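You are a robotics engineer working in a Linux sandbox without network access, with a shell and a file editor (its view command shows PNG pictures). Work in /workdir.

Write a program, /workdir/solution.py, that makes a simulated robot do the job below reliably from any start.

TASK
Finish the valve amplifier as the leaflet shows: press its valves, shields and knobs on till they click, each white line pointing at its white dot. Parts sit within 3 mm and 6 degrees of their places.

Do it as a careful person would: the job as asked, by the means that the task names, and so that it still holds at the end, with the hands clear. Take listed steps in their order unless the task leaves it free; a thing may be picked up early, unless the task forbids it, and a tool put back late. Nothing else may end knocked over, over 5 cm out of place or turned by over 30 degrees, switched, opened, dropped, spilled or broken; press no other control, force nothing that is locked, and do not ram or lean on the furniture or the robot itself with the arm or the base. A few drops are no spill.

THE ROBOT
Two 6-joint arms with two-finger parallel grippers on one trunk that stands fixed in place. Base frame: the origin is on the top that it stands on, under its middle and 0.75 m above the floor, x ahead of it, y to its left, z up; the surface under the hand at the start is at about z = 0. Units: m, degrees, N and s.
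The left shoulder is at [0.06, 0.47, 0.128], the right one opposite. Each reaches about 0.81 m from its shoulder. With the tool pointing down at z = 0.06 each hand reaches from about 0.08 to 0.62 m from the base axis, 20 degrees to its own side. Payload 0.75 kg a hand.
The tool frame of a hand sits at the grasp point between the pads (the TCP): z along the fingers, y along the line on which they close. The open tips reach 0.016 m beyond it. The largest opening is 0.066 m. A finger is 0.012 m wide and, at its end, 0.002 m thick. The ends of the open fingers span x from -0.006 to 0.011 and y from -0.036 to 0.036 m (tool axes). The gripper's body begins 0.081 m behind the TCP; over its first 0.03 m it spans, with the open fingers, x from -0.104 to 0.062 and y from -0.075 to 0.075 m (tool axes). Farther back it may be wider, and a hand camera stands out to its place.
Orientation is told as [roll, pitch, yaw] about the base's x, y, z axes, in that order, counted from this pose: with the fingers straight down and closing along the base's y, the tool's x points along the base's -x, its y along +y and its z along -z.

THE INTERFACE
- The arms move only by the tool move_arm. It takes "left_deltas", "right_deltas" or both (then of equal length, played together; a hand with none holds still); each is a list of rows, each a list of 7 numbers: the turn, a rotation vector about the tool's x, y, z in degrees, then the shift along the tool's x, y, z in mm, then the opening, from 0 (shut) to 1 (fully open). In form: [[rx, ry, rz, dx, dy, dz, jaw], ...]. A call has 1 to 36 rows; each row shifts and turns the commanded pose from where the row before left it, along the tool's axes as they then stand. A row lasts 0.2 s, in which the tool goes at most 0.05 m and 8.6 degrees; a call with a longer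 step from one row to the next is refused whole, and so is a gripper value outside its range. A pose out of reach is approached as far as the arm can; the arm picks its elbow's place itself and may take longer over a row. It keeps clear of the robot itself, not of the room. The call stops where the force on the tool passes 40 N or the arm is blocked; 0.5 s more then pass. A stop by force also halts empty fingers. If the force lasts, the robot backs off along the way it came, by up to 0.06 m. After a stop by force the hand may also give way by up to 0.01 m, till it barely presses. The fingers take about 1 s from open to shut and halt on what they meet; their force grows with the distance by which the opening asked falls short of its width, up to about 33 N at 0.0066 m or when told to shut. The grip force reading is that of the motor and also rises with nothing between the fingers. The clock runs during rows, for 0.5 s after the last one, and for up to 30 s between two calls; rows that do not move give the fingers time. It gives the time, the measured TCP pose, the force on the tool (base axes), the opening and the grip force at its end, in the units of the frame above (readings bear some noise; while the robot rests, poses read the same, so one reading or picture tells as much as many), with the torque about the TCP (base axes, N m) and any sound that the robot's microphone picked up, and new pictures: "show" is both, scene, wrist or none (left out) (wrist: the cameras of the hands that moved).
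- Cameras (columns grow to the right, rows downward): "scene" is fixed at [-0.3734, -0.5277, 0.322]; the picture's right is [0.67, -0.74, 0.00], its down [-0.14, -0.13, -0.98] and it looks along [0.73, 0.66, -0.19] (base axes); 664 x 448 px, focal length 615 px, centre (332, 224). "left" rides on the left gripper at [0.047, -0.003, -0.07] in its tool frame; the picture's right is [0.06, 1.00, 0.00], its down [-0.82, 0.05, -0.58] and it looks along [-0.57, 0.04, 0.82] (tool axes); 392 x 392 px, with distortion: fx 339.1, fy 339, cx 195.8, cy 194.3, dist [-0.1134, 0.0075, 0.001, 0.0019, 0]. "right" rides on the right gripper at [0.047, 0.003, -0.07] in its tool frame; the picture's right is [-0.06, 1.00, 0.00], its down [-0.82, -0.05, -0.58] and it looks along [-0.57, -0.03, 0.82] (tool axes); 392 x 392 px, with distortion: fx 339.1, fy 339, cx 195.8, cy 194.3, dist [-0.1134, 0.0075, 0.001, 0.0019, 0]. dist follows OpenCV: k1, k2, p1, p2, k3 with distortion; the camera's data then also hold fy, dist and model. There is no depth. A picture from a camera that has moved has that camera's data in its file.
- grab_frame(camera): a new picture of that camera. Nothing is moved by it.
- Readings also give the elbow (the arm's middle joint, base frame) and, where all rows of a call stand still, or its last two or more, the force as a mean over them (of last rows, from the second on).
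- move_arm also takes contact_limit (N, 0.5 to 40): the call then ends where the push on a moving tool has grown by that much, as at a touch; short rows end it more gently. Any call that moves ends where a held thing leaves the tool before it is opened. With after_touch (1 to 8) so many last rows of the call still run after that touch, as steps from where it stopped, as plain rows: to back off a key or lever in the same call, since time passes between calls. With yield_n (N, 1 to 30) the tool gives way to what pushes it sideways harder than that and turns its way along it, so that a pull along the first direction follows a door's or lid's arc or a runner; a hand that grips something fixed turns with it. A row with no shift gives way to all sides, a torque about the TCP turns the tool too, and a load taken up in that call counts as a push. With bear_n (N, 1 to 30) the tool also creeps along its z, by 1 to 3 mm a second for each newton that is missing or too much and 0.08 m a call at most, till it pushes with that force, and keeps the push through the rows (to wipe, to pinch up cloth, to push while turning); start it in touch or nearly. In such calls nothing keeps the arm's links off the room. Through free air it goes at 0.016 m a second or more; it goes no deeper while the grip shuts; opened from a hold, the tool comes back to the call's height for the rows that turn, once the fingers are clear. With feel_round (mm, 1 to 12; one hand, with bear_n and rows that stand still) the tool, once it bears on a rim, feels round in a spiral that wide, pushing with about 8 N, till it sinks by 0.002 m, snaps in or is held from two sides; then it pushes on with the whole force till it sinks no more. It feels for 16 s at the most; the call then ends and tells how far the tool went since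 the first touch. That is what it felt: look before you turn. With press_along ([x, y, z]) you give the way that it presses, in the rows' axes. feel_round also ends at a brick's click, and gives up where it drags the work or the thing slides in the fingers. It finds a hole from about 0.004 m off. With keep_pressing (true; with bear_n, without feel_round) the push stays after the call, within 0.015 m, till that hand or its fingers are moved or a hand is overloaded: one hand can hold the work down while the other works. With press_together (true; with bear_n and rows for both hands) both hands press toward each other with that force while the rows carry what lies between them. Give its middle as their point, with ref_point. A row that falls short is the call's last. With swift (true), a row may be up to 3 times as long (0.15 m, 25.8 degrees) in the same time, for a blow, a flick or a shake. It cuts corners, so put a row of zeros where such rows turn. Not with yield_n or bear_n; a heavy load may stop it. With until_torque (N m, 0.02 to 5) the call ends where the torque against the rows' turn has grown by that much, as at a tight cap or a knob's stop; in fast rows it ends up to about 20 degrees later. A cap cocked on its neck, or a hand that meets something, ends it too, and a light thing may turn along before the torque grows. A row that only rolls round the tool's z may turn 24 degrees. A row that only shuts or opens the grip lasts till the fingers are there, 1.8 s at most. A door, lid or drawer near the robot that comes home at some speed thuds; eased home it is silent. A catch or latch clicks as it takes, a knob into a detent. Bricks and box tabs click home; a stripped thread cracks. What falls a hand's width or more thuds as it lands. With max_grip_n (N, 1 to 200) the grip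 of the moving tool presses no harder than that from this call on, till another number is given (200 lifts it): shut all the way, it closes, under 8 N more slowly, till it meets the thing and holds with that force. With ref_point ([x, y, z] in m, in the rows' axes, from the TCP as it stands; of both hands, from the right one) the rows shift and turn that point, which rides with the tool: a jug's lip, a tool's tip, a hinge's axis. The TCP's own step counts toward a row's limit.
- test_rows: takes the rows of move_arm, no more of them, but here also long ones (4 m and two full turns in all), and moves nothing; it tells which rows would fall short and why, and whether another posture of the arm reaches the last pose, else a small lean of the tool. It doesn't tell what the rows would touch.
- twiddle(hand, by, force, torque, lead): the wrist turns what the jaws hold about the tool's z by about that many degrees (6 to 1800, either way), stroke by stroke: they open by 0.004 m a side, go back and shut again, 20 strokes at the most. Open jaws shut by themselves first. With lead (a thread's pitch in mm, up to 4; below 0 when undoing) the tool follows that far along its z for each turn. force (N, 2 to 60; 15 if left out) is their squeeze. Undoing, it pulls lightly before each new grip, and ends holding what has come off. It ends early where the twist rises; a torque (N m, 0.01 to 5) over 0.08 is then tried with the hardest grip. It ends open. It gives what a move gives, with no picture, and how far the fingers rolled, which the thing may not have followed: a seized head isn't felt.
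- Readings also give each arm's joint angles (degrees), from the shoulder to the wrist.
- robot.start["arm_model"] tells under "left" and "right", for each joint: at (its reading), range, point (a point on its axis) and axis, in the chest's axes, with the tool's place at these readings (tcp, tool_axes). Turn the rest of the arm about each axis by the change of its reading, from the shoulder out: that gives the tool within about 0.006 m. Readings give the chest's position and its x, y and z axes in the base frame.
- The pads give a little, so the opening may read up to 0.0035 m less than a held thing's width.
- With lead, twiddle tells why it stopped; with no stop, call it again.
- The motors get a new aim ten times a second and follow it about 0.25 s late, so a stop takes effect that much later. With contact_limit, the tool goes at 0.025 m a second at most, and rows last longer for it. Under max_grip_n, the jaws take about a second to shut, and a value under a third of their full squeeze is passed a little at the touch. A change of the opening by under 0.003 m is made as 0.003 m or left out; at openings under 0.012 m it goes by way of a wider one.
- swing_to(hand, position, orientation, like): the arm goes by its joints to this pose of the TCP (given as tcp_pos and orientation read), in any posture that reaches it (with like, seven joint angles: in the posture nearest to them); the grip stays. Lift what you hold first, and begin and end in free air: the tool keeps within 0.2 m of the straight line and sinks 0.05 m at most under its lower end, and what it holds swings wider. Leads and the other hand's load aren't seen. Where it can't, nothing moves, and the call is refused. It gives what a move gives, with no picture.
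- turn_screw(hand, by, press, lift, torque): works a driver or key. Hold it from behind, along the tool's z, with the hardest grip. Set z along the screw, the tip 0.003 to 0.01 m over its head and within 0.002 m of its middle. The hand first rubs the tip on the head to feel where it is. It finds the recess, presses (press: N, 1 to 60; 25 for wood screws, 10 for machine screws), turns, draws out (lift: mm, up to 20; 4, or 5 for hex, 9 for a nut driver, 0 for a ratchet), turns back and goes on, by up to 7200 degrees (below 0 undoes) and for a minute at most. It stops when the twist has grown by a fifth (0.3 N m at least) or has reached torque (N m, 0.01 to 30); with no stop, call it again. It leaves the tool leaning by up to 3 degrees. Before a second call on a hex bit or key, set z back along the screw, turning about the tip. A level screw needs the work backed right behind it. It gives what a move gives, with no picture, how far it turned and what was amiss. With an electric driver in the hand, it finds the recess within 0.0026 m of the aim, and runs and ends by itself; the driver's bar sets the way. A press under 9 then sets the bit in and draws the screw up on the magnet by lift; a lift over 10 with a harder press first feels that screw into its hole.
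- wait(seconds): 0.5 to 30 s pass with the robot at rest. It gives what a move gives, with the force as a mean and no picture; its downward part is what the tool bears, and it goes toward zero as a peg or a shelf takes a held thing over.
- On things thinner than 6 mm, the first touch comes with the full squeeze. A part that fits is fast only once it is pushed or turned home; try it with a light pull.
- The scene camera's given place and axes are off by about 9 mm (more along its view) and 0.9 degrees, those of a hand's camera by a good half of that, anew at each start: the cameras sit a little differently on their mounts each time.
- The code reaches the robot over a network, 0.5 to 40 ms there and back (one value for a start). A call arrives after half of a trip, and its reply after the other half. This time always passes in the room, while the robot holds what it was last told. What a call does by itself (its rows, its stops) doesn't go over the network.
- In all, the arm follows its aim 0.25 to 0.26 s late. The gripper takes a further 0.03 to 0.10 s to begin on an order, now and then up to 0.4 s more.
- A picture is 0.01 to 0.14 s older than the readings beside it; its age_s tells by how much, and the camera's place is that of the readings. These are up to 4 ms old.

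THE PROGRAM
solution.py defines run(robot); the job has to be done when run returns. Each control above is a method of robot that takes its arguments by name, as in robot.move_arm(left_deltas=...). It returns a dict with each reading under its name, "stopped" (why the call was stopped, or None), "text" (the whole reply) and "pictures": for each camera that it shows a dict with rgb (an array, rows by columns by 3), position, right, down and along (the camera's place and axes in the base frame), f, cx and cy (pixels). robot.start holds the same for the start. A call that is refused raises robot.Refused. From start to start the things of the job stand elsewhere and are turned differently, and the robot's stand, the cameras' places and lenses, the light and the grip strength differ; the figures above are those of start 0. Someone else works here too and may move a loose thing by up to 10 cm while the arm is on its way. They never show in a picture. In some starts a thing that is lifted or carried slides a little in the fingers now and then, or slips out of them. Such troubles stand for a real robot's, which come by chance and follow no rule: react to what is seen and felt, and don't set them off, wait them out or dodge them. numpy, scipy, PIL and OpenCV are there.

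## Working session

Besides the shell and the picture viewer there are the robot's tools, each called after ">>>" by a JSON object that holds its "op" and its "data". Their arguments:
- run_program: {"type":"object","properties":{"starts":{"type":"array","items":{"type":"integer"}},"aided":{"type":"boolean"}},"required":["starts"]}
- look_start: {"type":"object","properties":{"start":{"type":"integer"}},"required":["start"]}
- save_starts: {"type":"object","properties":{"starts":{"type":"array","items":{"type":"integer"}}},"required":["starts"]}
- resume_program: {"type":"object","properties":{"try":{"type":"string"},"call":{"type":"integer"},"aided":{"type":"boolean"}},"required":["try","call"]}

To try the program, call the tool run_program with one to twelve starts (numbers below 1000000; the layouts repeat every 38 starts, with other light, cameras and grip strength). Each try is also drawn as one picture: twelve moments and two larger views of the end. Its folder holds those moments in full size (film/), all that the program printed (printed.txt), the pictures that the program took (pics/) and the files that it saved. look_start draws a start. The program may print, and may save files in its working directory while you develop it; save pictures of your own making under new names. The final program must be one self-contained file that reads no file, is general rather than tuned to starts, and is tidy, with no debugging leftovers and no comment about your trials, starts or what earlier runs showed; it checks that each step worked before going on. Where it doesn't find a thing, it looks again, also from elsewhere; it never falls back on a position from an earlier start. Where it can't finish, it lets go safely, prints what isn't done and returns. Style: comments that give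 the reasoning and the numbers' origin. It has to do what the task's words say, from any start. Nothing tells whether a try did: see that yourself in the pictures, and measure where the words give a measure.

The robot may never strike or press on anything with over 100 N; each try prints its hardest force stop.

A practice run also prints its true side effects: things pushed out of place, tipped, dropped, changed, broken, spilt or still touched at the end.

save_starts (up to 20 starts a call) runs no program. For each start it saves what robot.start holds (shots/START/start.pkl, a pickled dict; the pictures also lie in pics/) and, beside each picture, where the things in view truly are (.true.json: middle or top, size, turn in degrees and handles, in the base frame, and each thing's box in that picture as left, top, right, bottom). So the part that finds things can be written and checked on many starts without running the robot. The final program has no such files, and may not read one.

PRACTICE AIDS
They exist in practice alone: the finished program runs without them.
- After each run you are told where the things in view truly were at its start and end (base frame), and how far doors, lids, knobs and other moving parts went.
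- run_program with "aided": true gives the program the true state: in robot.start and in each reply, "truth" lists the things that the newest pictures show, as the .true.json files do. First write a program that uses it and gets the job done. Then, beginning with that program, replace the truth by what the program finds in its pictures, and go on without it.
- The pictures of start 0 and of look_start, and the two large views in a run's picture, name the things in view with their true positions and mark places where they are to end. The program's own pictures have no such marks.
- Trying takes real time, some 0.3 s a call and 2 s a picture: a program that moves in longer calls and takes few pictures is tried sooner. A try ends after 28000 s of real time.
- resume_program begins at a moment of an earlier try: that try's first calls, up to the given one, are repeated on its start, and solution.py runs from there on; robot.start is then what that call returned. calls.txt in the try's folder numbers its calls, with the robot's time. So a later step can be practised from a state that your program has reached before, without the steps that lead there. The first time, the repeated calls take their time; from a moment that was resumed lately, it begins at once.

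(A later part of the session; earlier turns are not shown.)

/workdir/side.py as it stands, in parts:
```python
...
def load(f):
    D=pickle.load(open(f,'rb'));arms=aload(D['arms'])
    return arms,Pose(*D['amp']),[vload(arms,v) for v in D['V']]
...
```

```bash
cd /workdir && cat src/c_world.py; cat e16.py; cat x_common.py; cat off.py
```

```text
# --------------------------------------------------------------------------- the things on the table

def outside_by(excess):
    """The signed distance to a box, from how far a point exceeds it along each axis."""
    return np.linalg.norm(np.maximum(excess, 0), axis=-1) + np.minimum(excess.max(-1), 0)


class Box:
    """A box between two corners, given in mm in some frame."""

    def __init__(self, frame, low, high):
        self.pose, self.half = frame @ Pose(p=np.add(low, high) / 2 * MM), np.subtract(high, low) / 2 * MM

    def distance(self, points):
        return outside_by(np.abs(self.pose.local(points)) - self.half)

    def depth(self, origin, rays):
        """How far along each ray the box is met; infinite where it is missed."""
        ends = [(side * self.half - self.pose.local(origin)) / (rays @ self.pose.R + 1e-12) for side in (-1, 1)]
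        near, far = np.minimum(*ends).max(-1), np.maximum(*ends).min(-1)
        return np.where((near < far) & (near > 0), near, np.inf)


class Stack:
    """Cylinders (from height, to height, radius), given in mm, round the z axis of some frame."""

    def __init__(self, frame, cylinders):
        self.pose, self.cylinders = frame, np.array(cylinders) * MM

    def distance(self, points):
        x, y, z = np.moveaxis(self.pose.local(points), -1, 0)
        out = np.hypot(x, y)
        return np.min([outside_by(np.stack([out - r, np.maximum(low - z, z - high)], -1))
                       for low, high, r in self.cylinders], axis=0)


class Scene:
    """What is known to stand on the table. Until the survey has shown better, everything low and
    everything far ahead counts as taken."""

    def __init__(self, arms):
        self.robot = [Stack(Pose(), [(0, 600, 80)])]
        self.robot += [Stack(flat_pose(*arm.shoulder[:2], 0), [(0, 20, 105), (0, 160, 65)]) for arm in arms]
        self.clutter = [Box(Pose(), (-900, -900, 0), (900, 900, 125)), Box(Pose(), (460, -900, 0), (900, 900, 300))]
        self.amp = self.valve_board = self.knob_board = None
        self.parts = []

    def boxes(self):
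        """The amplifier's case and transformers, and the two boards."""
        boxes = []
        if self.amp:
            boxes += [Box(self.amp, (-100, -90, 0), (100, 90, 50))]
            boxes += [Box(self.amp, (x - 5.5, -92, 0), (x + 5.5, 92, 52)) for x in (-105.5, 105.5)]
            boxes += [Box(self.amp, (x - 33, 42, 0), (x + 33, 83, 102)) for x in (-52, 52)]
        return boxes

    def solids(self, without=None):
        return self.robot + self.clutter + self.boxes() + [part.solid() for part in self.parts if part is not without]


def room(solids, points):
    """The distance of each point from the table and from the nearest solid."""
    middle = points.reshape(-1, 3).mean(0)
    reach = np.linalg.norm(points - middle, axis=-1).max() + 60 * MM
    return np.min([points[..., 2]] + [s.distance(points) for s in solids if s.distance(middle) < reach], axis=0)


# --------------------------------------------------------------------------- keeping clear

# A finger's cross-section as the other hand's camera shows it, in mm and tool axes: z, least and
# greatest x, and how far its inner and outer faces lie outside half the opening.
FINGER = np.array([(-70, -21, 19, 6.5, 28), (-48, -28, 28, 5, 28), (-38, -25, 21, 4.5, 26.5),
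                   (-20, -18, 16, 3, 18.5), (0, -9, 12, 1, 9), (16, -3, 8, 0, 2.5)]) * MM
# Balls (x, y, z, radius) round the rail, the two cameras and the wrist.
HAND_BALLS = np.array([(x, y, -87, 20) for x in (-10, 12) for y in range(-60, 61, 20)]
                      + [(47, 0, -80, 16), (-48, 0, -116, 30), (-74, 0, -118, 32), (-98, 0, -112, 32),
                         (-8, 0, -128, 42), (-8, 0, -164, 46), (-8, 0, -200, 46)]) * MM
LINK_RADIUS = 42 * MM
TRANSIT_ROOM = 15 * MM


def finger_skin():
    """Points on the finger that lies toward +y, at no opening; denser toward the tip."""
    points = []
    for z in np.array([16, 13, 9, 4, -2, -9, -17, -26, -37, -48, -60]) * MM:
        least, most, inner, outer = (np.interp(z, FINGER[:, 0], column) for column in FINGER[:, 1:].T)
        points += [(x, y, z) for x in np.linspace(least, most, 3 + int((most - least) / (11 * MM)))
                   for y in (inner, outer)]
        points += [(x, (inner + outer) / 2, z) for x in (least, most) if z < 0]
    return np.array(points)


FINGER_SKIN = finger_skin()


def fingers(opening):
    one = FINGER_SKIN + EY * opening / 2
    return np.vstack([one, one * [1, -1, 1]])


def hand_balls(opening, load=np.zeros((0, 4))):
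    """The whole hand with its load as balls in the tool frame; the fingers' have no radius."""
    return np.vstack([np.c_[fingers(opening), np.zeros(2 * len(FINGER_SKIN))], HAND_BALLS, load])


def along(a, b, count):
    return a + np.linspace(0, 1, count)[:, None] * (b - a)


def arm_room(solids, arm, q, balls):
    """The least room that the hand and forearm have in a posture, also from the arm's own links."""
    elbow, wrist, tool = arm.links(q, arm.errors)
    links = np.vstack([along(arm.shoulder, elbow, 7), along(elbow, wrist, 7)[1:]])
    front = tool @ HAND_BALLS[:-3, :3]
    own = np.linalg.norm(front[:, None] - links[:-1], axis=-1).min(1) - HAND_BALLS[:-3, 3] - 0.6 * LINK_RADIUS
    points, radii = np.vstack([tool @ balls[:, :3], links[6:]]), np.r_[balls[:, 3], [LINK_RADIUS] * 7]
    return min((room(solids, points) - radii).min(), own.min())


def find_route(solids, arm, start, goal, balls, rng):
    """Postures that lead from one to another in free air: straight if that is clear, else by way of
    raised ones. None if there is no such way."""
    ends = [arm_room(solids, arm, q, balls) for q in (start, goal)]
    tips = [arm.tool(q).p for q in (start, goal)]

    def clear(a, b):
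        for q in along(a, b, 2 + int(np.abs(b - a).max() / (3 * DEG)))[1:]:
            # Near an end that is itself close to something, the room needed grows with the distance gone.
            gone = np.linalg.norm(arm.tool(q).p - tips, axis=1)
            if arm_room(solids, arm, q, balls) < min(TRANSIT_ROOM, *(ends + 0.1 * gone - 2 * MM)):
                return False
        return True

    def raised(q, spread):
        pose = arm.tool(q).nudged(np.r_[rng.normal(0, 8 * spread, 3), rng.normal([0, 0, 2 * spread], spread)])
        return arm.solve(pose, arm.errors)

    if clear(start, goal):
        return [goal]
    for attempt in range(300):
        spread = 15 * MM + 0.15 * MM * attempt
        vias = [raised(q, spread) for q in ([(start + goal) / 2], [start, goal], [start], [goal])[attempt % 4]]
        if all(arm.reach(arm.tool(q)) is not None for q in vias):
            if all(clear(a, b) for a, b in zip([start] + vias, vias + [goal])):
                return vias + [goal]
    return None


def viewpoints(solids, arm, start, target, distances, slants, merit, rng):
    """Yields postures that show a target from the given range of distances and of angles off the
    vertical, best first by merit(direction to the eye, posture) less the joints' travel."""
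    found = []
    for _ in range(500):
        slant = rng.uniform(*slants) * DEG
        direction = np.sin(slant) * heading(rng.uniform(0, 7)) + np.cos(slant) * UP
        eye = target + direction * rng.uniform(*distances)
        q = arm.reach(aimed(arm, eye, target, rng.uniform(0, 7)), 3 * DEG)
        if q is not None and abs(q[3]) < 115 * DEG:
            found.append((0.06 * np.abs(q - start).max() - merit(direction, q), len(found), q, eye))
    balls = hand_balls(FULL_OPENING)
    for _, _, q, eye in sorted(found):
        if arm_room(solids, arm, q, balls) > TRANSIT_ROOM:
            yield q, eye
def go(d,sc,arm,q,rng):
    r=find_route(sc.solids(),arm,d.joints(arm),q,hand_balls(arm.opening),rng)
    if r is None: return False
    ok=d.follow(arm,r)
    if not ok: print('STOP',d.reply['stopped'],[l for l in d.reply['text'].split('\n') if 'reach' in l],q/DEG)
    return ok
def shot(d,sc,arm,target,dist,slants,merit,rng):
    for k,(q,eye) in enumerate(viewpoints(sc.solids(),arm,d.joints(arm),np.array(target),dist,slants,merit,rng)):
        if go(d,sc,arm,q,rng): return d.look(arm)
        if k>4: break
    print('no view',arm.side,target)
def apart(dirs): return lambda u,q:min([angle_between(u,w) for w in dirs],default=0)
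def run(robot):
    d=Driver(robot);rng=np.random.default_rng(0);sc=Scene(d.arms.values());t0=time.process_time();V=[];TR={}
    def keep(v,tag):
        if v: V.append(dict(vdump(v),tag=tag))
        for t in d.reply.get('truth',[]): TR[t['name'],tuple(np.round(t['centre'],2))]=t
    for a in d.arms.values(): go(d,sc,a,PARKED,rng)
    amp=None;S=[]
    for arm in d.arms.values():
        if amp is None:
            v=shot(d,sc,arm,(0.3,0.05,0.05),(.3,.36),(0,25),lambda u,q:u[2],rng);amp=search_amp(v);amp=flat_pose(*amp.p[:2],yaw_of(amp))
        Q=[]
        for k in range(9):
            v=shot(d,sc,arm,amp@np.array([0,-0.03,DECK]),(.17,.3),(0,38),lambda u,q:min([np.linalg.norm((q-o)*[2,2,1.5,1,1.3,.6]) for o in Q],default=u[2])-(q[2]<30*DEG),rng)
            if v is None: continue
            Q.append(v.q);a,pl,px=track_amp(v,amp,20*MM);keep(v,'cal')
            if len(pl)<12:
                a=search_amp(v)
                if a is not None: a,pl,px=track_amp(v,a,3*MM)
            if len(pl)>=12: S.append((v,v.camera.inv()@a));amp,m=calibrate(list(d.arms.values()),amp,S)
        go(d,sc,arm,PARKED,rng)
    print('cal',len(S),(np.median(m)/MM).round(2),(m.max()/MM).round(2),round(time.process_time()-t0))
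    for arm in d.arms.values():
        s=1 if arm.side=='left' else -1
        def pair(v,tag):
            keep(v,tag)
            if v is None: return
            for sg in(1,-1):
                q=arm.reach(v.tool.shifted(v.camera.R[:,0]*0.02*sg))
                if q is not None and arm_room(sc.solids(),arm,q,hand_balls(arm.opening))>0.005: d.follow(arm,[q]);keep(d.look(arm),'mate');return
        for x,y in((0.2,0.17),(0.4,0.17),(0.42,0.35),(0.2,0.35)):
            dirs=[]
            for k in range(4):
                t=np.array([x,amp.p[1]+s*y,0.02]);v=shot(d,sc,arm,t,(.28,.34),(0,35),apart(dirs) if k else lambda u,q:4*u[2],rng)
                pair(v,'survey') if k<2 else keep(v,'survey')
                if v: dirs.append(unit(v.camera.p-t))
        for t in((0.35,amp.p[1]+s*0.58,0.04),(0.55,amp.p[1]+s*0.4,0.15),(0.55,amp.p[1]+s*0.12,0.15)):
            pair(shot(d,sc,arm,t,(.3,.4),(45,70),lambda u,q:u@unit(np.array([0.2,amp.p[1]+s*0.2,0.4])-t)*3,rng),'far')
        go(d,sc,arm,PARKED,rng)
    print('survey',round(time.process_time()-t0))
    P=[t for t in TR.values() if t['name'] in('short valve','tall valve','valve shield','pointer knob')];print(len(P))
    for arm in d.arms.values():
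        for i,t in enumerate(P):
            if ('valve'==t['name'][-5:])!=(arm.side=='left'): continue
            dirs=[];c=np.array(t['centre'])
            for k in range(4):
                v=shot(d,sc,arm,c,(.16,.23),(0,48),apart(dirs),rng);keep(v,i)
                if v: dirs.append(unit(v.camera.p-c))
        go(d,sc,arm,PARKED,rng)
    pickle.dump(dict(arms=adump(d),amp=(amp.R,amp.p),V=V,truth=list(TR.values()),P=P),open('data.pkl','wb'))

import pickle,time
np.set_printoptions(precision=4,suppress=True,linewidth=200)
HP=np.array([[0,.036,.016],[0,-.036,.016],[.06,0,-.07],[-.104,.03,-.095],[-.104,-.03,-.095],[.03,.075,-.081],[.03,-.075,-.081],[-.03,.075,-.081],[-.03,-.075,-.081],[0,0,-.2]])
def high(arm,q0,q,zmin=0.135):
    if q0 is q: zmin+=0.012
    for t in np.linspace(0.1,1,10 if q0 is not q else 1):
        P=arm.tool(q0+(q-q0)*t)@HP
        if P[:,2].min()<zmin or (P[:,0]-np.maximum(P[:,2],0)*0.45).max()>0.40 or np.hypot(P[:,0],P[:,1]).min()<0.13: return False
    return True
def gohigh(d,arm,q,z=0.135):
    if high(arm,d.joints(arm),q,z): return d.follow(arm,[q])
    for k in range(300):
        rng=np.random.default_rng(k);m=(d.joints(arm)+q)/2+rng.normal(size=6)*0.25
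        if arm.reach(arm.tool(m)) is not None and high(arm,d.joints(arm),m,z) and high(arm,m,q,z): return d.follow(arm,[m,q])
    print('no path');return False
def do_cal(d,n=9,verbose=False):
    for arm in d.arms.values(): d.follow(arm,[PARKED])
    amp=None;S=[];rng=np.random.default_rng(0)
    for arm in d.arms.values():
        s=1 if arm.side=='left' else -1
        if amp is None:
            q=arm.reach(aimed(arm,np.array([0.27,0.14,0.38]),np.array([0.31,0.05,0.05]),np.pi/2));gohigh(d,arm,q)
            v=d.look(arm);amp=search_amp(v);print('amp',amp and amp.p)
            amp=flat_pose(*amp.p[:2],np.arctan2(amp.R[1,0],amp.R[0,0]))
        C=[]
        while len(C)<150:
            tgt=amp@np.array([0,-0.03,DECK]);el=rng.uniform(0,38)*DEG
            eye=tgt+rng.uniform(.17,.3)*(np.sin(el)*heading(rng.uniform(0,6.28))+np.cos(el)*UP)
            q=arm.reach(aimed(arm,eye,tgt,rng.uniform(0,6.28)),2*DEG)
            if q is not None and abs(q[3])<1.9 and q[2]>30*DEG and high(arm,q,q): C.append(q)
        C=np.array(C);Wt=np.array([2,2,1.5,1,1.3,0.6]);ch=[int(np.argmin(np.abs(C[:,3])+np.abs(C[:,5])))]
        while len(ch)<n: ch.append(int(np.argmax(np.min(np.linalg.norm((C[:,None]-C[ch][None])*Wt,axis=2),1))))
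        while ch:
            k=min(ch,key=lambda i:np.abs(C[i]-d.joints(arm)).max());ch.remove(k)
            if not gohigh(d,arm,C[k]): print('fail');continue
            v=d.look(arm);a,pl,px=track_amp(v,amp,20*MM)
            if len(pl)<12:
                a=search_amp(v)
                if a is not None: a,pl,px=track_amp(v,a,3*MM)
            if verbose: print(arm.side,len(pl),(C[k]-v.q)/DEG)
            if len(pl)>=12: S.append((v,v.camera.inv()@a));amp,m=calibrate(list(d.arms.values()),amp,S)
        gohigh(d,arm,PARKED)
    print('cal',len(S),np.median(m)/MM,m.max()/MM,amp.p,np.arctan2(amp.R[1,0],amp.R[0,0])/DEG)
    for arm in d.arms.values(): print(arm.side,(arm.errors[:6]/DEG).round(1),(arm.errors[6:9]/MM).round(1),(arm.errors[9:14]/DEG).round(1),(arm.errors[14:]/MM).round(1))
    return amp,S
def vdump(v): return dict(side=v.arm.side,q=v.q,width=v.width,pic=dict(rgb=v.rgb.astype(np.uint8),f=v.focal[0],fy=v.focal[1],cx=v.centre[0],cy=v.centre[1],dist=v.dist))
def adump(d): return {s:dict(a.__dict__,command=None,nominal_mount=(a.nominal_mount.R,a.nominal_mount.p)) for s,a in d.arms.items()}

def aload(D):
    out={}
    for k,v in D.items():
        a=Arm.__new__(Arm);a.__dict__.update(v);a.nominal_mount=Pose(*v['nominal_mount']);out[k]=a
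    return out
def vload(arms,v): return View(arms[v['side']],v['q'],v['pic'],v['width'])
def use_cal(d,f):
    D=pickle.load(open(f,'rb'))
    for s,a in D['arms'].items(): d.arms[s].errors=a['errors']
    return Pose(*D['amp'])
def down(p,h): return Pose(axes_from(-UP,heading(h)),p)
def line(d,arm,T,**o):
    A=d.tool(arm);n=int(A.gap(T)[0]/0.02)+1
    return d.follow(arm,[arm.solve(A.toward(T,k/n),arm.errors) for k in range(1,n+1)],**o)
def st(d,arm,tag,T=None):
    r=d.reply;s=arm.side;t=d.tool(arm)
    print(tag,'p',(t.p/MM).round(1),'err',None if T is None else ((t.p-T.p)/MM).round(1),'F',r[s+'_ft_force'],'w',r[s+'_width'],'g',r[s+'_grip_force'],'stop',r['stopped'])
def say(d): print('   TEXT',[l for l in d.reply['text'].split('\n') if not l.startswith(('left_','right_','chest','clock','pictures'))],[k for k in d.reply if not k.startswith(('left_','right_','chest','clock','pictures','text','stopped','truth'))])
def tru(d,name):
    for t in d.reply.get('truth',[]):
        if name in t['name']: print('   T',t['name'],t['centre'],t['yaw'],t['tilt'])
def push(d,arm,forces,q=None):
    d.heard='';o=[]
    for F in forces:
        q=d.joints(arm)
        d.play(arm,[q+arm.sag(q)+arm.trim+arm.wind_up(q,np.array([0,0,-F,0,0,0]))]*5);o.append('%d:%.0fN %.1f'%(F,d.load(arm)[2],d.tool(arm).p[2]/MM))
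        if d.heard: break
    q=d.joints(arm);d.play(arm,[q+arm.sag(q)+arm.trim]*4);print('push',o,d.heard,d.load(arm)[:3])
def near(d,arm,name,p):
    d.look(arm);t=min([t for t in d.reply['truth'] if name in t['name']],key=lambda t:np.linalg.norm(t['centre']-p),default=None);return t and (t['centre'],t['yaw'],t['tilt'])
def tilted(p,a,phi,flip=1):
    z=-UP*np.cos(phi)+heading(a)*np.sin(phi);return Pose(axes_from(z,-flip*heading(a)),p)
import glob
for f in sorted(glob.glob('/workdir/src/*.py')): exec(compile(open(f).read(),f,'exec'))
exec(open('/workdir/x_common.py').read())
```

```bash
cd /workdir && cat side.py show.py mm.py tab.py; ls runs | tail -20; python3 tab.py | head -60
```

```text
exec(open('off.py').read())
def side(v,p,ax,z0,z1,half,sc=7):
    n=unit(np.cross(ax,v.camera.p-p));zs=np.arange(z1,z0,-1/sc);rs=np.arange(-half,half,1/sc)
    P=p+zs[:,None,None]*MM*ax+rs[None,:,None]*MM*n
    im=cv2.remap(v.rgb,v.project(P).astype(np.float32),None,cv2.INTER_CUBIC)
    im=np.clip(255*(np.clip(im,0,255)/255)**0.7,0,255).astype(np.uint8).copy()
    for z in range(int(np.ceil(z0/5))*5,int(z1),5):
        y=int((z1-z)*sc);cv2.line(im,(0,y),(8,y),(0,255,255),1);cv2.line(im,(int(half*sc)-3,y),(int(half*sc)+3,y),(0,255,255),1)
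        if z%10==0: cv2.putText(im,str(z),(10,y+4),0,0.4,(0,255,255),1)
    for r in range(-int(half/5)*5,int(half)+1,5): cv2.line(im,(int((r+half)*sc),len(im)-10),(int((r+half)*sc),len(im)),(0,255,255),1)
    return im
def load(f):
    D=pickle.load(open(f,'rb'));arms=aload(D['arms'])
    return arms,Pose(*D['amp']),[vload(arms,v) for v in D['V']]
def save(ims,f='v/a.png',cols=99):
    h=max(i.shape[0] for i in ims);w=max(i.shape[1] for i in ims);cols=min(cols,len(ims))
    if cols<len(ims): ims=[np.pad(i,((0,0),(0,w-i.shape[1]),(0,0))) for i in ims]
    ims=[np.pad(i,((0,h-i.shape[0]),(0,0),(0,0))) for i in ims]
    while len(ims)%cols: ims.append(ims[0]*0)
    cv2.imwrite(f,np.vstack([np.hstack(ims[i:i+cols]) for i in range(0,len(ims),cols)])[...,::-1].astype(np.uint8))
import sys,pickle,cv2,numpy as np
D=pickle.load(open(sys.argv[1],'rb'));V=D['V'];cols=int(sys.argv[2]);sc=float(sys.argv[3])
if len(sys.argv)>4: V=[V[int(i)] for i in sys.argv[4:]]
ims=[cv2.resize(v['pic']['rgb'],None,fx=sc,fy=sc,interpolation=cv2.INTER_AREA if sc<1 else cv2.INTER_CUBIC) for v in V]
for v,im in zip(V,ims): cv2.putText(im,str(v.get('tag','')),(5,15),0,0.5,(255,255,0),1)
while len(ims)%cols: ims.append(ims[0]*0)
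cv2.imwrite('v/a.png',np.vstack([np.hstack(ims[i:i+cols]) for i in range(0,len(ims),cols)])[...,::-1])
import sys,cv2,numpy as np
# mm.py out scale cols files...
out=sys.argv[1];sc=float(sys.argv[2]);cols=int(sys.argv[3]);fs=sys.argv[4:]
ims=[]
for f in fs:
    im=cv2.imread(f); im=cv2.resize(im,None,fx=sc,fy=sc,interpolation=cv2.INTER_CUBIC if sc>1 else cv2.INTER_AREA)
    cv2.putText(im,f.split('/')[-1][:-4],(3,14),0,0.5,(0,255,255),1); ims.append(im)
h=max(i.shape[0] for i in ims);w=max(i.shape[1] for i in ims)
ims=[cv2.copyMakeBorder(i,0,h-i.shape[0],0,w-i.shape[1],0) for i in ims]
while len(ims)%cols: ims.append(ims[0]*0)
cv2.imwrite(out,np.vstack([np.hstack(ims[i:i+cols]) for i in range(0,len(ims),cols)]))
import json,glob,pickle
for s in range(40):
    th={}
    for c in ('scene','left','right'):
        for t in json.load(open(f'shots/{s}/pics/000_{c}.true.json'))['things']:
            th[(t['name'],tuple(t['centre']))]=t
    d=pickle.load(open(f'shots/{s}/start.pkl','rb'))
    out=[]
    ab={'valve amplifier':'AMP','short valve':'sv','tall valve':'tv','valve shield':'sh','pointer knob':'kn','amplifier leaflet':'LF','knob board':'KB','valve board':'VB'}
    for (n,c),t in sorted(th.items()):
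        if n in ab:
            out.append(f"{ab[n]}({c[0]*1000:.0f},{c[1]*1000:.0f},{c[2]*1000:.0f} y{t['yaw']:.0f} t{t['tilt']})")
    print(s,' '.join(out))
009_start36
009_start4
009_start8
010_start1
010_start4
011_start4
012_start1
012_start4
013_start4
014_start13
014_start4
015_start4
016_start4
017_start4
018_start4
019_start4
020_start4
021_start4
022_start1
022_start23
0 LF(541,-11,133 y-92 t0) KB(274,-167,4 y-86 t0) kn(207,-119,17 y-117 t0) kn(223,-233,17 y-47 t0) kn(257,-117,17 y-168 t0) sv(186,321,15 y172 t92) sv(268,238,45 y-95 t0) tv(338,232,58 y-95 t0) tv(360,426,15 y-106 t91) AMP(272,54,51 y-92 t0) VB(306,266,12 y-95 t0) sh(337,-159,27 y156 t90) sh(352,-262,19 y-90 t90)
1 LF(574,167,133 y-87 t0) KB(286,-163,4 y-92 t0) kn(207,-188,17 y-43 t0) kn(232,-122,17 y-92 t0) kn(285,-84,11 y177 t88) sv(218,381,15 y97 t92) sv(279,187,15 y-82 t92) tv(330,296,58 y-90 t0) tv(345,180,49 y75 t34) AMP(305,50,51 y-90 t0) VB(295,265,12 y-90 t0) sh(319,-218,27 y65 t90) sh(373,-128,26 y3 t102)
2 LF(578,30,133 y-84 t0) KB(295,-162,4 y-90 t0) kn(198,-164,11 y-89 t88) kn(262,-198,17 y89 t0) kn(283,-146,17 y170 t0) sv(242,382,15 y179 t92) sv(255,185,20 y-49 t105) tv(366,129,15 y90 t91) tv(471,342,15 y5 t91) AMP(313,22,51 y-180 t0) VB(295,265,12 y-90 t0) sh(323,-192,27 y87 t90) sh(345,-128,46 y-90 t0)
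3 LF(584,-2,133 y-97 t0) KB(304,-153,4 y-81 t0) kn(240,-202,17 y-161 t0) kn(244,-123,17 y-81 t0) kn(286,-69,11 y-7 t88) sv(260,234,45 y-90 t0) sv(260,296,45 y-90 t0) tv(330,234,58 y-90 t0) tv(354,359,15 y82 t91) AMP(345,69,51 y-87 t0) VB(295,265,12 y-90 t0) sh(321,-174,27 y-58 t90) sh(348,-112,46 y-81 t0)
4 LF(595,32,133 y-85 t0) KB(309,-192,4 y-94 t0) kn(205,-204,11 y89 t88) kn(237,-163,17 y163 t0) kn(297,-191,17 y-94 t0) sv(260,234,45 y-90 t0) sv(260,296,45 y-90 t0) tv(330,234,58 y-90 t0) tv(330,296,58 y-90 t0) AMP(306,58,51 y-19 t0) VB(295,265,12 y-90 t0) sh(356,-229,46 y-94 t0) sh(361,-161,46 y-94 t0)
5 LF(589,115,133 y-91 t0) KB(295,-162,4 y-90 t0) kn(193,-219,11 y88 t88) kn(205,-102,13 y-86 t27) sv(164,228,15 y87 t92) sv(241,178,15 y-87 t92) tv(362,342,15 y-120 t91) tv(392,195,15 y-61 t91) AMP(305,50,51 y-90 t0) VB(295,265,12 y-90 t0) sh(347,-240,24 y-157 t81) sh(366,-134,26 y115 t89)
6 LF(553,28,133 y-90 t0) KB(295,-162,4 y-90 t0) kn(240,-202,17 y-90 t0) kn(256,-106,17 y92 t0) kn(280,-151,17 y38 t0) sv(260,234,45 y-90 t0) sv(268,345,15 y75 t92) tv(319,376,15 y-173 t91) tv(443,262,15 y-179 t91) AMP(279,46,51 y5 t0) VB(295,265,12 y-90 t0) sh(314,-270,18 y-93 t90) sh(355,-142,27 y135 t90)
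7 LF(558,120,133 y-98 t0) KB(292,-214,4 y-86 t0) kn(212,-134,11 y9 t88) kn(219,-255,17 y105 t0) kn(279,-156,17 y11 t0) sv(265,114,15 y-94 t92) sv(288,294,15 y72 t92) tv(330,246,58 y-90 t0) tv(345,124,15 y-120 t91) AMP(272,5,51 y-4 t0) VB(295,215,12 y-90 t0) sh(365,-115,18 y94 t90) sh(388,-291,19 y-92 t90)
8 kn(242,-30,17 y-93 t0) kn(247,-75,17 y5 t0) kn(293,15,11 y-12 t88) sv(204,403,15 y172 t92) sv(285,286,38 y165 t31) tv(329,531,15 y-92 t91) tv(379,290,15 y-65 t90) AMP(305,150,51 y-90 t0) sh(343,-109,46 y-93 t0) sh(388,-51,24 y60 t100)
9 LF(571,-39,133 y-88 t0) KB(310,-162,4 y-79 t0) kn(208,-236,9 y21 t0) kn(230,-161,17 y154 t0) kn(309,-131,17 y7 t0) sv(143,353,15 y-15 t92) sv(260,234,45 y-90 t0) tv(330,234,58 y-90 t0) tv(397,289,15 y-8 t90) AMP(321,62,51 y86 t0) VB(295,265,12 y-90 t0) sh(352,-119,46 y-79 t0) sh(371,-248,18 y-106 t90)
10 LF(564,125,133 y-86 t0) KB(288,-171,4 y-81 t0) kn(218,-121,17 y-50 t0) kn(232,-191,17 y-115 t0) kn(283,-147,17 y-173 t0) sv(266,237,45 y-91 t0) sv(268,299,45 y-91 t0) tv(326,187,15 y-94 t91) tv(343,345,15 y-102 t91) AMP(305,50,51 y-90 t0) VB(302,267,12 y-91 t0) sh(351,-229,26 y-22 t102) sh(353,-118,26 y165 t91)
11 LF(550,-15,133 y-97 t0) KB(260,-149,4 y-101 t0) kn(207,-202,17 y-165 t0) kn(209,-155,17 y56 t0) kn(265,-95,17 y-164 t0) sv(244,377,15 y13 t92) sv(269,241,45 y-87 t0) tv(335,306,58 y-87 t0) tv(338,244,58 y-87 t0) AMP(276,60,51 y13 t0) VB(302,273,12 y-87 t0) sh(263,-200,27 y140 t90) sh(407,-143,19 y154 t90)
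12 LF(553,-109,133 y-83 t0) KB(313,-258,4 y-88 t0) kn(237,-322,17 y-53 t0) kn(245,-209,17 y-37 t0) kn(295,-279,17 y-85 t0) sv(260,196,45 y-90 t0) sv(301,85,38 y148 t29) tv(330,196,58 y-90 t0) tv(373,80,15 y-84 t91) AMP(305,-50,51 y-90 t0) VB(295,165,12 y-90 t0) sh(355,-251,27 y-153 t90) sh(358,-371,19 y-82 t90)
13 LF(563,-42,133 y-82 t0) KB(293,-164,4 y-96 t0) kn(224,-194,17 y175 t0) kn(242,-119,17 y-96 t0) kn(282,-116,17 y12 t0) sv(260,234,45 y-90 t0) sv(260,296,45 y-90 t0) tv(342,176,15 y-90 t91) tv(460,284,15 y179 t91) AMP(305,50,51 y-90 t0) VB(295,265,12 y-90 t0) sh(366,-131,26 y-165 t90) sh(379,-201,25 y-65 t101)
14 LF(542,157,133 y-98 t0) KB(295,-162,4 y-90 t0) kn(246,-158,17 y-11 t0) kn(257,-107,17 y-29 t0) kn(302,-86,13 y79 t26) sv(232,359,15 y106 t92) sv(247,180,15 y-102 t92) tv(330,234,58 y-90 t0) tv(330,296,58 y-90 t0) AMP(305,50,51 y-90 t0) VB(295,265,12 y-90 t0) sh(345,-128,46 y-90 t0) sh(470,-243,19 y162 t90)
15 LF(578,61,133 y-93 t0) KB(306,-163,4 y-86 t0) kn(235,-191,17 y-79 t0) kn(294,-168,17 y57 t0) kn(309,-105,17 y-179 t0) sv(155,328,15 y81 t92) sv(170,257,15 y176 t92) tv(325,228,58 y-94 t0) tv(330,289,58 y-94 t0) AMP(317,46,51 y98 t0) VB(292,261,12 y-94 t0) sh(354,-125,46 y-86 t0) sh(371,-234,24 y-165 t82)
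16 LF(573,37,133 y-92 t0) KB(310,-106,4 y-98 t0) kn(221,-91,13 y165 t25) kn(245,-130,17 y-75 t0) kn(312,-120,17 y29 t0) sv(181,343,15 y-106 t92) sv(248,403,15 y87 t92) tv(330,346,58 y-90 t0) tv(489,308,15 y5 t91) AMP(271,98,51 y177 t0) VB(295,315,12 y-90 t0) sh(324,-199,18 y-111 t90) sh(386,-28,19 y77 t90)
17 LF(579,-18,133 y-97 t0) KB(295,-162,4 y-90 t0) kn(223,-192,17 y12 t0) kn(224,-99,17 y42 t0) kn(283,-162,17 y-90 t0) sv(158,232,15 y26 t92) sv(260,296,45 y-90 t0) tv(318,182,15 y-101 t91) tv(478,292,15 y-3 t91) AMP(305,50,51 y-90 t0) VB(295,265,12 y-90 t0) sh(306,-102,26 y163 t90) sh(346,-233,25 y-25 t100)
18 LF(584,83,133 y-85 t0) KB(287,-171,4 y-97 t0) kn(207,-225,17 y-24 t0) kn(237,-124,17 y-97 t0) kn(284,-130,17 y86 t0) sv(198,152,15 y80 t92) sv(239,384,15 y9 t92) tv(307,173,42 y-64 t48) tv(366,373,15 y177 t91) AMP(355,32,51 y-89 t0) VB(295,265,12 y-90 t0) sh(340,-143,46 y-97 t0) sh(348,-212,26 y-166 t91)
19 LF(542,-128,133 y-95 t0) KB(295,-262,4 y-90 t0) kn(223,-336,13 y16 t33) kn(240,-222,17 y-90 t0) kn(274,-277,17 y16 t0) sv(125,306,15 y133 t92) sv(260,134,45 y-90 t0) tv(377,190,48 y-180 t0) tv(457,108,15 y174 t90) AMP(305,-50,51 y-90 t0) VB(295,165,12 y-90 t0) sh(305,-207,26 y167 t89) sh(353,-304,26 y-158 t89)
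20 LF(564,72,133 y-92 t0) KB(303,-153,4 y-91 t0) kn(238,-169,17 y146 t0) kn(248,-113,17 y-91 t0) kn(291,-153,17 y-91 t0) sv(260,296,45 y-90 t0) sv(277,182,33 y-141 t47) tv(330,296,58 y-90 t0) tv(451,208,15 y170 t91) AMP(311,41,51 y-89 t0) VB(295,265,12 y-90 t0) sh(339,-236,19 y-94 t90) sh(378,-122,26 y107 t91)
21 LF(538,114,133 y-82 t0) KB(281,-154,4 y-99 t0) kn(216,-88,17 y89 t0) kn(220,-186,17 y-99 t0) kn(269,-152,17 y-99 t0) sv(240,414,15 y-79 t92) sv(260,234,45 y-90 t0) tv(341,180,49 y-7 t34) tv(341,378,15 y0 t91) AMP(305,50,51 y-90 t0) VB(295,265,12 y-90 t0) sh(279,-201,26 y135 t91) sh(353,-80,18 y88 t90)
22 LF(593,57,133 y-98 t0) KB(302,-162,4 y-98 t0) kn(196,-182,11 y65 t88) kn(279,-101,17 y-65 t0) kn(290,-160,17 y-98 t0) sv(230,343,15 y-103 t92) sv(234,181,15 y-89 t92) tv(330,234,58 y-90 t0) tv(470,322,15 y-179 t91) AMP(314,48,51 y2 t0) VB(295,265,12 y-90 t0) sh(323,-213,26 y178 t89) sh(356,-135,46 y-98 t0)
23 LF(521,-55,133 y-99 t0) KB(214,-270,4 y-94 t0) kn(159,-270,17 y27 t0) kn(162,-226,17 y-94 t0) kn(207,-219,17 y34 t0) sv(210,134,45 y-90 t0) sv(210,196,45 y-90 t0) tv(291,288,15 y13 t91) tv(366,159,15 y89 t91) AMP(268,-26,51 y-89 t0) VB(245,165,12 y-90 t0) sh(217,-277,27 y144 t90) sh(263,-223,26 y-102 t90)
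24 LF(588,74,133 y-83 t0) KB(295,-162,4 y-90 t0) kn(206,-95,13 y-112 t34) kn(298,-117,17 y32 t0) sv(262,233,45 y-90 t0) sv(298,361,15 y66 t92) tv(332,234,58 y-90 t0) tv(371,365,15 y86 t91) AMP(307,37,51 y-174 t0) VB(297,265,12 y-90 t0) sh(345,-128,46 y-90 t0) sh(366,-189,26 y-146 t91)
25 LF(580,87,133 y-90 t0) KB(293,-167,4 y-96 t0) kn(223,-130,17 y148 t0) kn(234,-201,17 y-96 t0) kn(312,-124,17 y8 t0) sv(261,277,45 y-89 t0) sv(262,215,45 y-89 t0) tv(331,278,58 y-89 t0) tv(332,216,58 y-89 t0) AMP(312,71,51 y1 t0) VB(296,246,12 y-89 t0) sh(388,-246,18 y-63 t90) sh(428,-122,19 y-5 t90)
26 LF(579,10,133 y-79 t0) KB(301,-211,4 y-89 t0) kn(245,-172,17 y-89 t0) kn(266,-260,17 y60 t0) kn(289,-211,17 y-89 t0) sv(257,326,15 y173 t92) sv(263,186,45 y-86 t0) tv(329,253,58 y-86 t0) tv(333,192,58 y-86 t0) AMP(320,20,51 y-92 t0) VB(296,220,12 y-86 t0) sh(353,-253,27 y117 t90) sh(453,-153,19 y-179 t90)
27 LF(548,-136,133 y-88 t0) KB(292,-260,4 y-93 t0) kn(274,-232,17 y161 t0) kn(303,-186,13 y13 t31) sv(153,218,15 y8 t91) sv(268,86,15 y-91 t92) tv(412,245,15 y101 t91) tv(505,138,15 y5 t91) AMP(305,-50,51 y-90 t0) VB(295,165,12 y-90 t0) sh(328,-240,27 y162 t90) sh(345,-334,26 y-102 t102)
28 LF(553,64,133 y-93 t0) KB(308,-162,4 y-77 t0) kn(242,-120,17 y172 t0) kn(275,-176,17 y-173 t0) kn(294,-72,11 y-172 t88) sv(195,238,15 y-173 t91) sv(260,296,45 y-90 t0) tv(323,185,15 y87 t91) tv(330,296,58 y-90 t0) AMP(305,50,51 y-90 t0) VB(295,265,12 y-90 t0) sh(358,-209,26 y-61 t91) sh(367,-127,26 y-119 t91)
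29 LF(581,139,133 y-98 t0) KB(295,-167,4 y-104 t0) kn(216,-91,9 y-1 t0) kn(232,-193,17 y-104 t0) kn(288,-154,17 y-106 t0) sv(190,291,15 y-176 t92) sv(271,187,38 y-87 t34) tv(330,296,58 y-90 t0) tv(368,176,15 y-89 t91) AMP(305,50,51 y-90 t0) VB(295,265,12 y-90 t0) sh(317,-208,26 y169 t91) sh(374,-136,26 y98 t91)
30 LF(580,135,133 y-95 t0) KB(298,-164,4 y-97 t0) kn(238,-198,17 y-97 t0) kn(238,-158,17 y176 t0) kn(314,-81,11 y-177 t88) sv(177,231,15 y-172 t91) sv(189,397,15 y-74 t92) tv(330,234,58 y-90 t0) tv(330,296,58 y-90 t0) AMP(351,60,51 y92 t0) VB(295,265,12 y-90 t0) sh(343,-204,46 y-97 t0) sh(368,-108,26 y148 t89)
31 LF(554,52,133 y-91 t0) KB(301,-125,4 y-85 t0) kn(235,-157,17 y-80 t0) kn(254,-65,17 y109 t0) kn(289,-126,17 y-85 t0) sv(262,284,45 y-90 t0) sv(266,421,15 y-4 t92) tv(332,283,58 y-90 t0) tv(333,345,58 y-90 t0) AMP(301,107,51 y-16 t0) VB(298,314,12 y-90 t0) sh(308,-149,26 y110 t90) sh(361,-74,26 y-137 t90)
32 LF(566,70,133 y-86 t0) KB(301,-157,4 y-91 t0) kn(236,-206,17 y-144 t0) kn(265,-102,17 y147 t0) kn(289,-157,17 y-91 t0) sv(105,203,15 y-177 t92) sv(263,320,45 y-87 t0) tv(336,261,58 y-87 t0) tv(352,429,15 y-92 t91) AMP(320,76,51 y-87 t0) VB(299,291,12 y-87 t0) sh(331,-109,27 y-103 t90) sh(350,-192,46 y-91 t0)
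33 LF(574,146,133 y-87 t0) KB(258,-171,4 y-77 t0) kn(213,-222,17 y-77 t0) kn(217,-88,9 y-42 t0) kn(262,-186,17 y-93 t0) sv(205,265,20 y-172 t105) sv(260,296,45 y-90 t0) tv(330,234,58 y-90 t0) tv(330,296,58 y-90 t0) AMP(299,68,51 y-91 t0) VB(295,265,12 y-90 t0) sh(316,-119,26 y162 t91) sh(333,-201,26 y152 t90)
34 LF(592,-39,133 y-83 t0) KB(274,-150,4 y-93 t0) kn(217,-187,17 y-93 t0) kn(221,-107,17 y-93 t0) kn(273,-98,17 y-92 t0) sv(260,234,45 y-90 t0) sv(260,296,45 y-90 t0) tv(330,234,58 y-90 t0) tv(431,329,15 y-169 t91) AMP(307,74,51 y-10 t0) VB(295,265,12 y-90 t0) sh(291,-206,27 y121 t90) sh(325,-119,46 y-93 t0)
35 LF(544,143,133 y-82 t0) KB(302,-164,4 y-94 t0) kn(248,-158,17 y103 t0) kn(257,-203,17 y142 t0) kn(290,-163,17 y-94 t0) sv(220,182,15 y-91 t91) sv(260,296,45 y-90 t0) tv(330,234,58 y-90 t0) tv(330,296,58 y-90 t0) AMP(305,50,51 y-90 t0) VB(295,265,12 y-90 t0) sh(324,-108,26 y-163 t89) sh(367,-222,26 y-178 t89)
36 kn(235,-16,17 y-85 t0) kn(265,-101,17 y28 t0) kn(295,-25,17 y32 t0) sv(242,448,15 y100 t92) sv(261,333,45 y-92 t0) tv(331,331,58 y-92 t0) tv(335,503,15 y-101 t91) AMP(305,163,51 y-85 t0) sh(340,-14,46 y-85 t0) sh(461,-58,18 y-173 t90)
37 LF(573,76,133 y-94 t0) KB(295,-162,4 y-90 t0) kn(240,-122,17 y-90 t0) kn(241,-214,17 y92 t0) kn(260,-165,17 y-13 t0) sv(260,234,45 y-90 t0) sv(260,296,45 y-90 t0) tv(330,296,58 y-90 t0) tv(441,244,15 y-179 t90) AMP(337,37,51 y-91 t0) VB(295,265,12 y-90 t0) sh(345,-128,46 y-90 t0) sh(372,-210,27 y67 t90)
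38 LF(541,-11,133 y-92 t0) KB(274,-167,4 y-86 t0) kn(207,-119,17 y-117 t0) kn(223,-233,17 y-47 t0) kn(257,-117,17 y-168 t0) sv(186,321,15 y172 t92) sv(268,238,45 y-95 t0) tv(338,232,58 y-95 t0) tv(360,426,15 y-106 t91) AMP(272,54,51 y-92 t0) VB(306,266,12 y-95 t0) sh(337,-159,27 y156 t90) sh(352,-262,19 y-90 t90)
39 LF(574,167,133 y-87 t0) KB(286,-163,4 y-92 t0) kn(207,-188,17 y-43 t0) kn(232,-122,17 y-92 t0) kn(285,-84,11 y177 t88) sv(218,381,15 y97 t92) sv(279,188,15 y-82 t92) tv(330,296,58 y-90 t0) tv(345,180,49 y75 t34) AMP(305,50,51 y-90 t0) VB(295,265,12 y-90 t0) sh(319,-218,27 y65 t90) sh(373,-127,26 y3 t102)
```

View /workdir/start0/pics/000_scene.png

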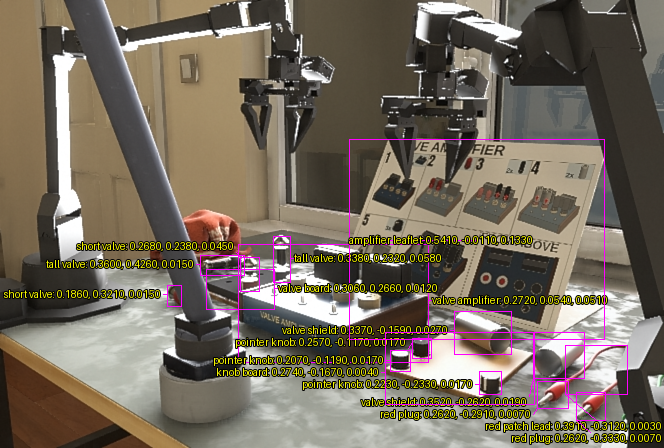

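```bash
cd /workdir && python3 - <<'E'
import pickle
D=pickle.load(open('runs/022_start1/data.pkl','rb'))
print([(i,v['side'][0],v['tag']) for i,v in enumerate(D['V'])])
for t in D['truth']: print(t['name'],t['centre'],t['size'],t['yaw'],t['tilt'])
E
python3 show.py runs/022_start1/data.pkl 4 0.9 18 20 22 23 24 26 28 29 30 32 36 38
```

```text
[(0, 'l', 'cal'), (1, 'l', 'cal'), (2, 'l', 'cal'), (3, 'l', 'cal'), (4, 'l', 'cal'), (5, 'l', 'cal'), (6, 'l', 'cal'), (7, 'l', 'cal'), (8, 'l', 'cal'), (9, 'r', 'cal'), (10, 'r', 'cal'), (11, 'r', 'cal'), (12, 'r', 'cal'), (13, 'r', 'cal'), (14, 'r', 'cal'), (15, 'r', 'cal'), (16, 'r', 'cal'), (17, 'r', 'cal'), (18, 'l', 'survey'), (19, 'l', 'mate'), (20, 'l', 'survey'), (21, 'l', 'mate'), (22, 'l', 'survey'), (23, 'l', 'survey'), (24, 'l', 'survey'), (25, 'l', 'mate'), (26, 'l', 'survey'), (27, 'l', 'mate'), (28, 'l', 'survey'), (29, 'l', 'survey'), (30, 'l', 'survey'), (31, 'l', 'mate'), (32, 'l', 'survey'), (33, 'l', 'mate'), (34, 'l', 'survey'), (35, 'l', 'survey'), (36, 'l', 'survey'), (37, 'l', 'mate'), (38, 'l', 'survey'), (39, 'l', 'mate'), (40, 'l', 'survey'), (41, 'l', 'survey'), (42, 'l', 'far'), (43, 'l', 'mate'), (44, 'l', 'far'), (45, 'l', 'mate'), (46, 'l', 'far'), (47, 'l', 'mate'), (48, 'r', 'survey'), (49, 'r', 'mate'), (50, 'r', 'survey'), (51, 'r', 'mate'), (52, 'r', 'survey'), (53, 'r', 'survey'), (54, 'r', 'survey'), (55, 'r', 'mate'), (56, 'r', 'survey'), (57, 'r', 'mate'), (58, 'r', 'survey'), (59, 'r', 'survey'), (60, 'r', 'survey'), (61, 'r', 'mate'), (62, 'r', 'survey'), (63, 'r', 'mate'), (64, 'r', 'survey'), (65, 'r', 'survey'), (66, 'r', 'survey'), (67, 'r', 'mate'), (68, 'r', 'survey'), (69, 'r', 'mate'), (70, 'r', 'survey'), (71, 'r', 'survey'), (72, 'r', 'far'), (73, 'r', 'mate'), (74, 'r', 'far'),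 (75, 'r', 'mate'), (76, 'r', 'far'), (77, 'r', 'mate'), (78, 'l', 2), (79, 'l', 2), (80, 'l', 2), (81, 'l', 2), (82, 'l', 3), (83, 'l', 3), (84, 'l', 3), (85, 'l', 3), (86, 'r', 4), (87, 'r', 4), (88, 'r', 4), (89, 'r', 4), (90, 'r', 5), (91, 'r', 5), (92, 'r', 5), (93, 'r', 5), (94, 'r', 6), (95, 'r', 6), (96, 'r', 6), (97, 'r', 6), (98, 'r', 7), (99, 'r', 7), (100, 'r', 7), (101, 'r', 7), (102, 'r', 8), (103, 'r', 8), (104, 'r', 8), (105, 'r', 8)]
valve amplifier [0.305, 0.05, 0.051] [0.222, 0.184, 0.102] -90.0 0
short valve [0.218, 0.381, 0.015] [0.03, 0.03, 0.069] 97.0 92
short valve [0.279, 0.187, 0.015] [0.03, 0.03, 0.069] -82.0 92
tall valve [0.33, 0.296, 0.058] [0.03, 0.03, 0.095] -90.0 0
tall valve [0.345, 0.18, 0.049] [0.03, 0.03, 0.095] 75.0 34
valve shield [0.373, -0.128, 0.026] [0.037, 0.037, 0.076] 3.0 102
valve shield [0.319, -0.218, 0.027] [0.037, 0.037, 0.076] 65.0 90
pointer knob [0.232, -0.122, 0.017] [0.022, 0.022, 0.018] -92.0 0
pointer knob [0.285, -0.084, 0.011] [0.022, 0.022, 0.018] 177.0 88
pointer knob [0.207, -0.188, 0.017] [0.022, 0.022, 0.018] -43.0 0
knob board [0.286, -0.163, 0.004] [0.13, 0.16, 0.008] -92.0 0Traceback (most recent call last):
  File "<stdin>", line 4, in <module>
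KeyError: 'size'
```

View /workdir/v/a.png

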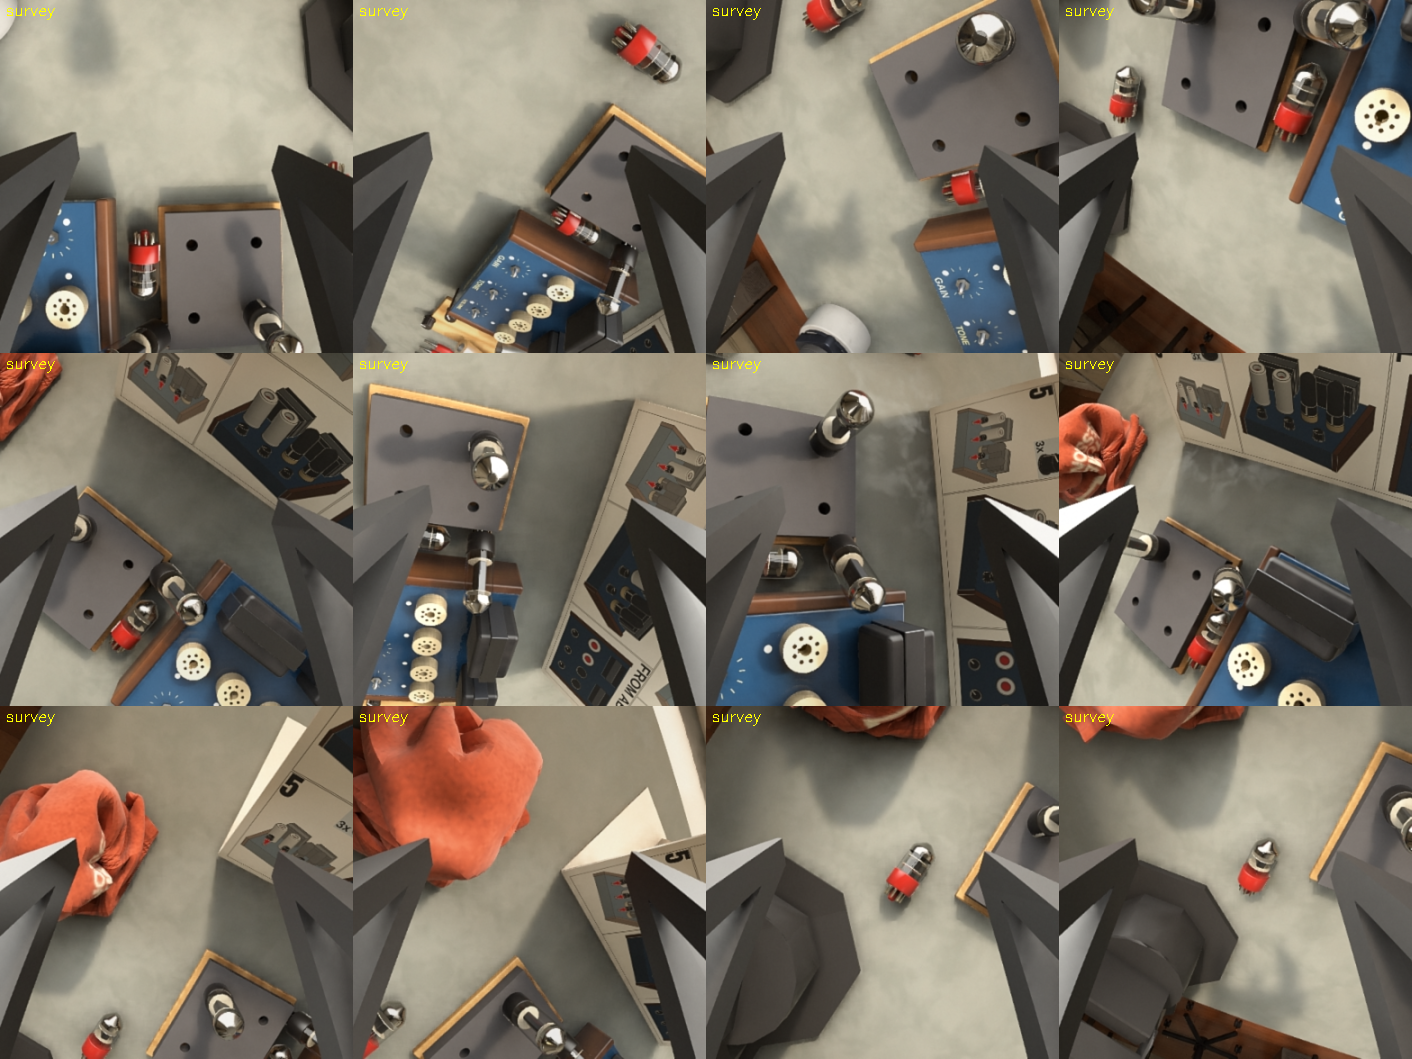

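```bash
cd /workdir && sed -i 's/v=shot(d,sc,arm,c,(.16,.23),(0,48),apart(dirs),rng)/v=shot(d,sc,arm,c,(.2,.27),(0,45),apart(dirs),rng)/' e16.py && cat src/a_base.py src/b_view.py src/c_world.py x_common.py e16.py > solution.py
```

```text
(no output)
```

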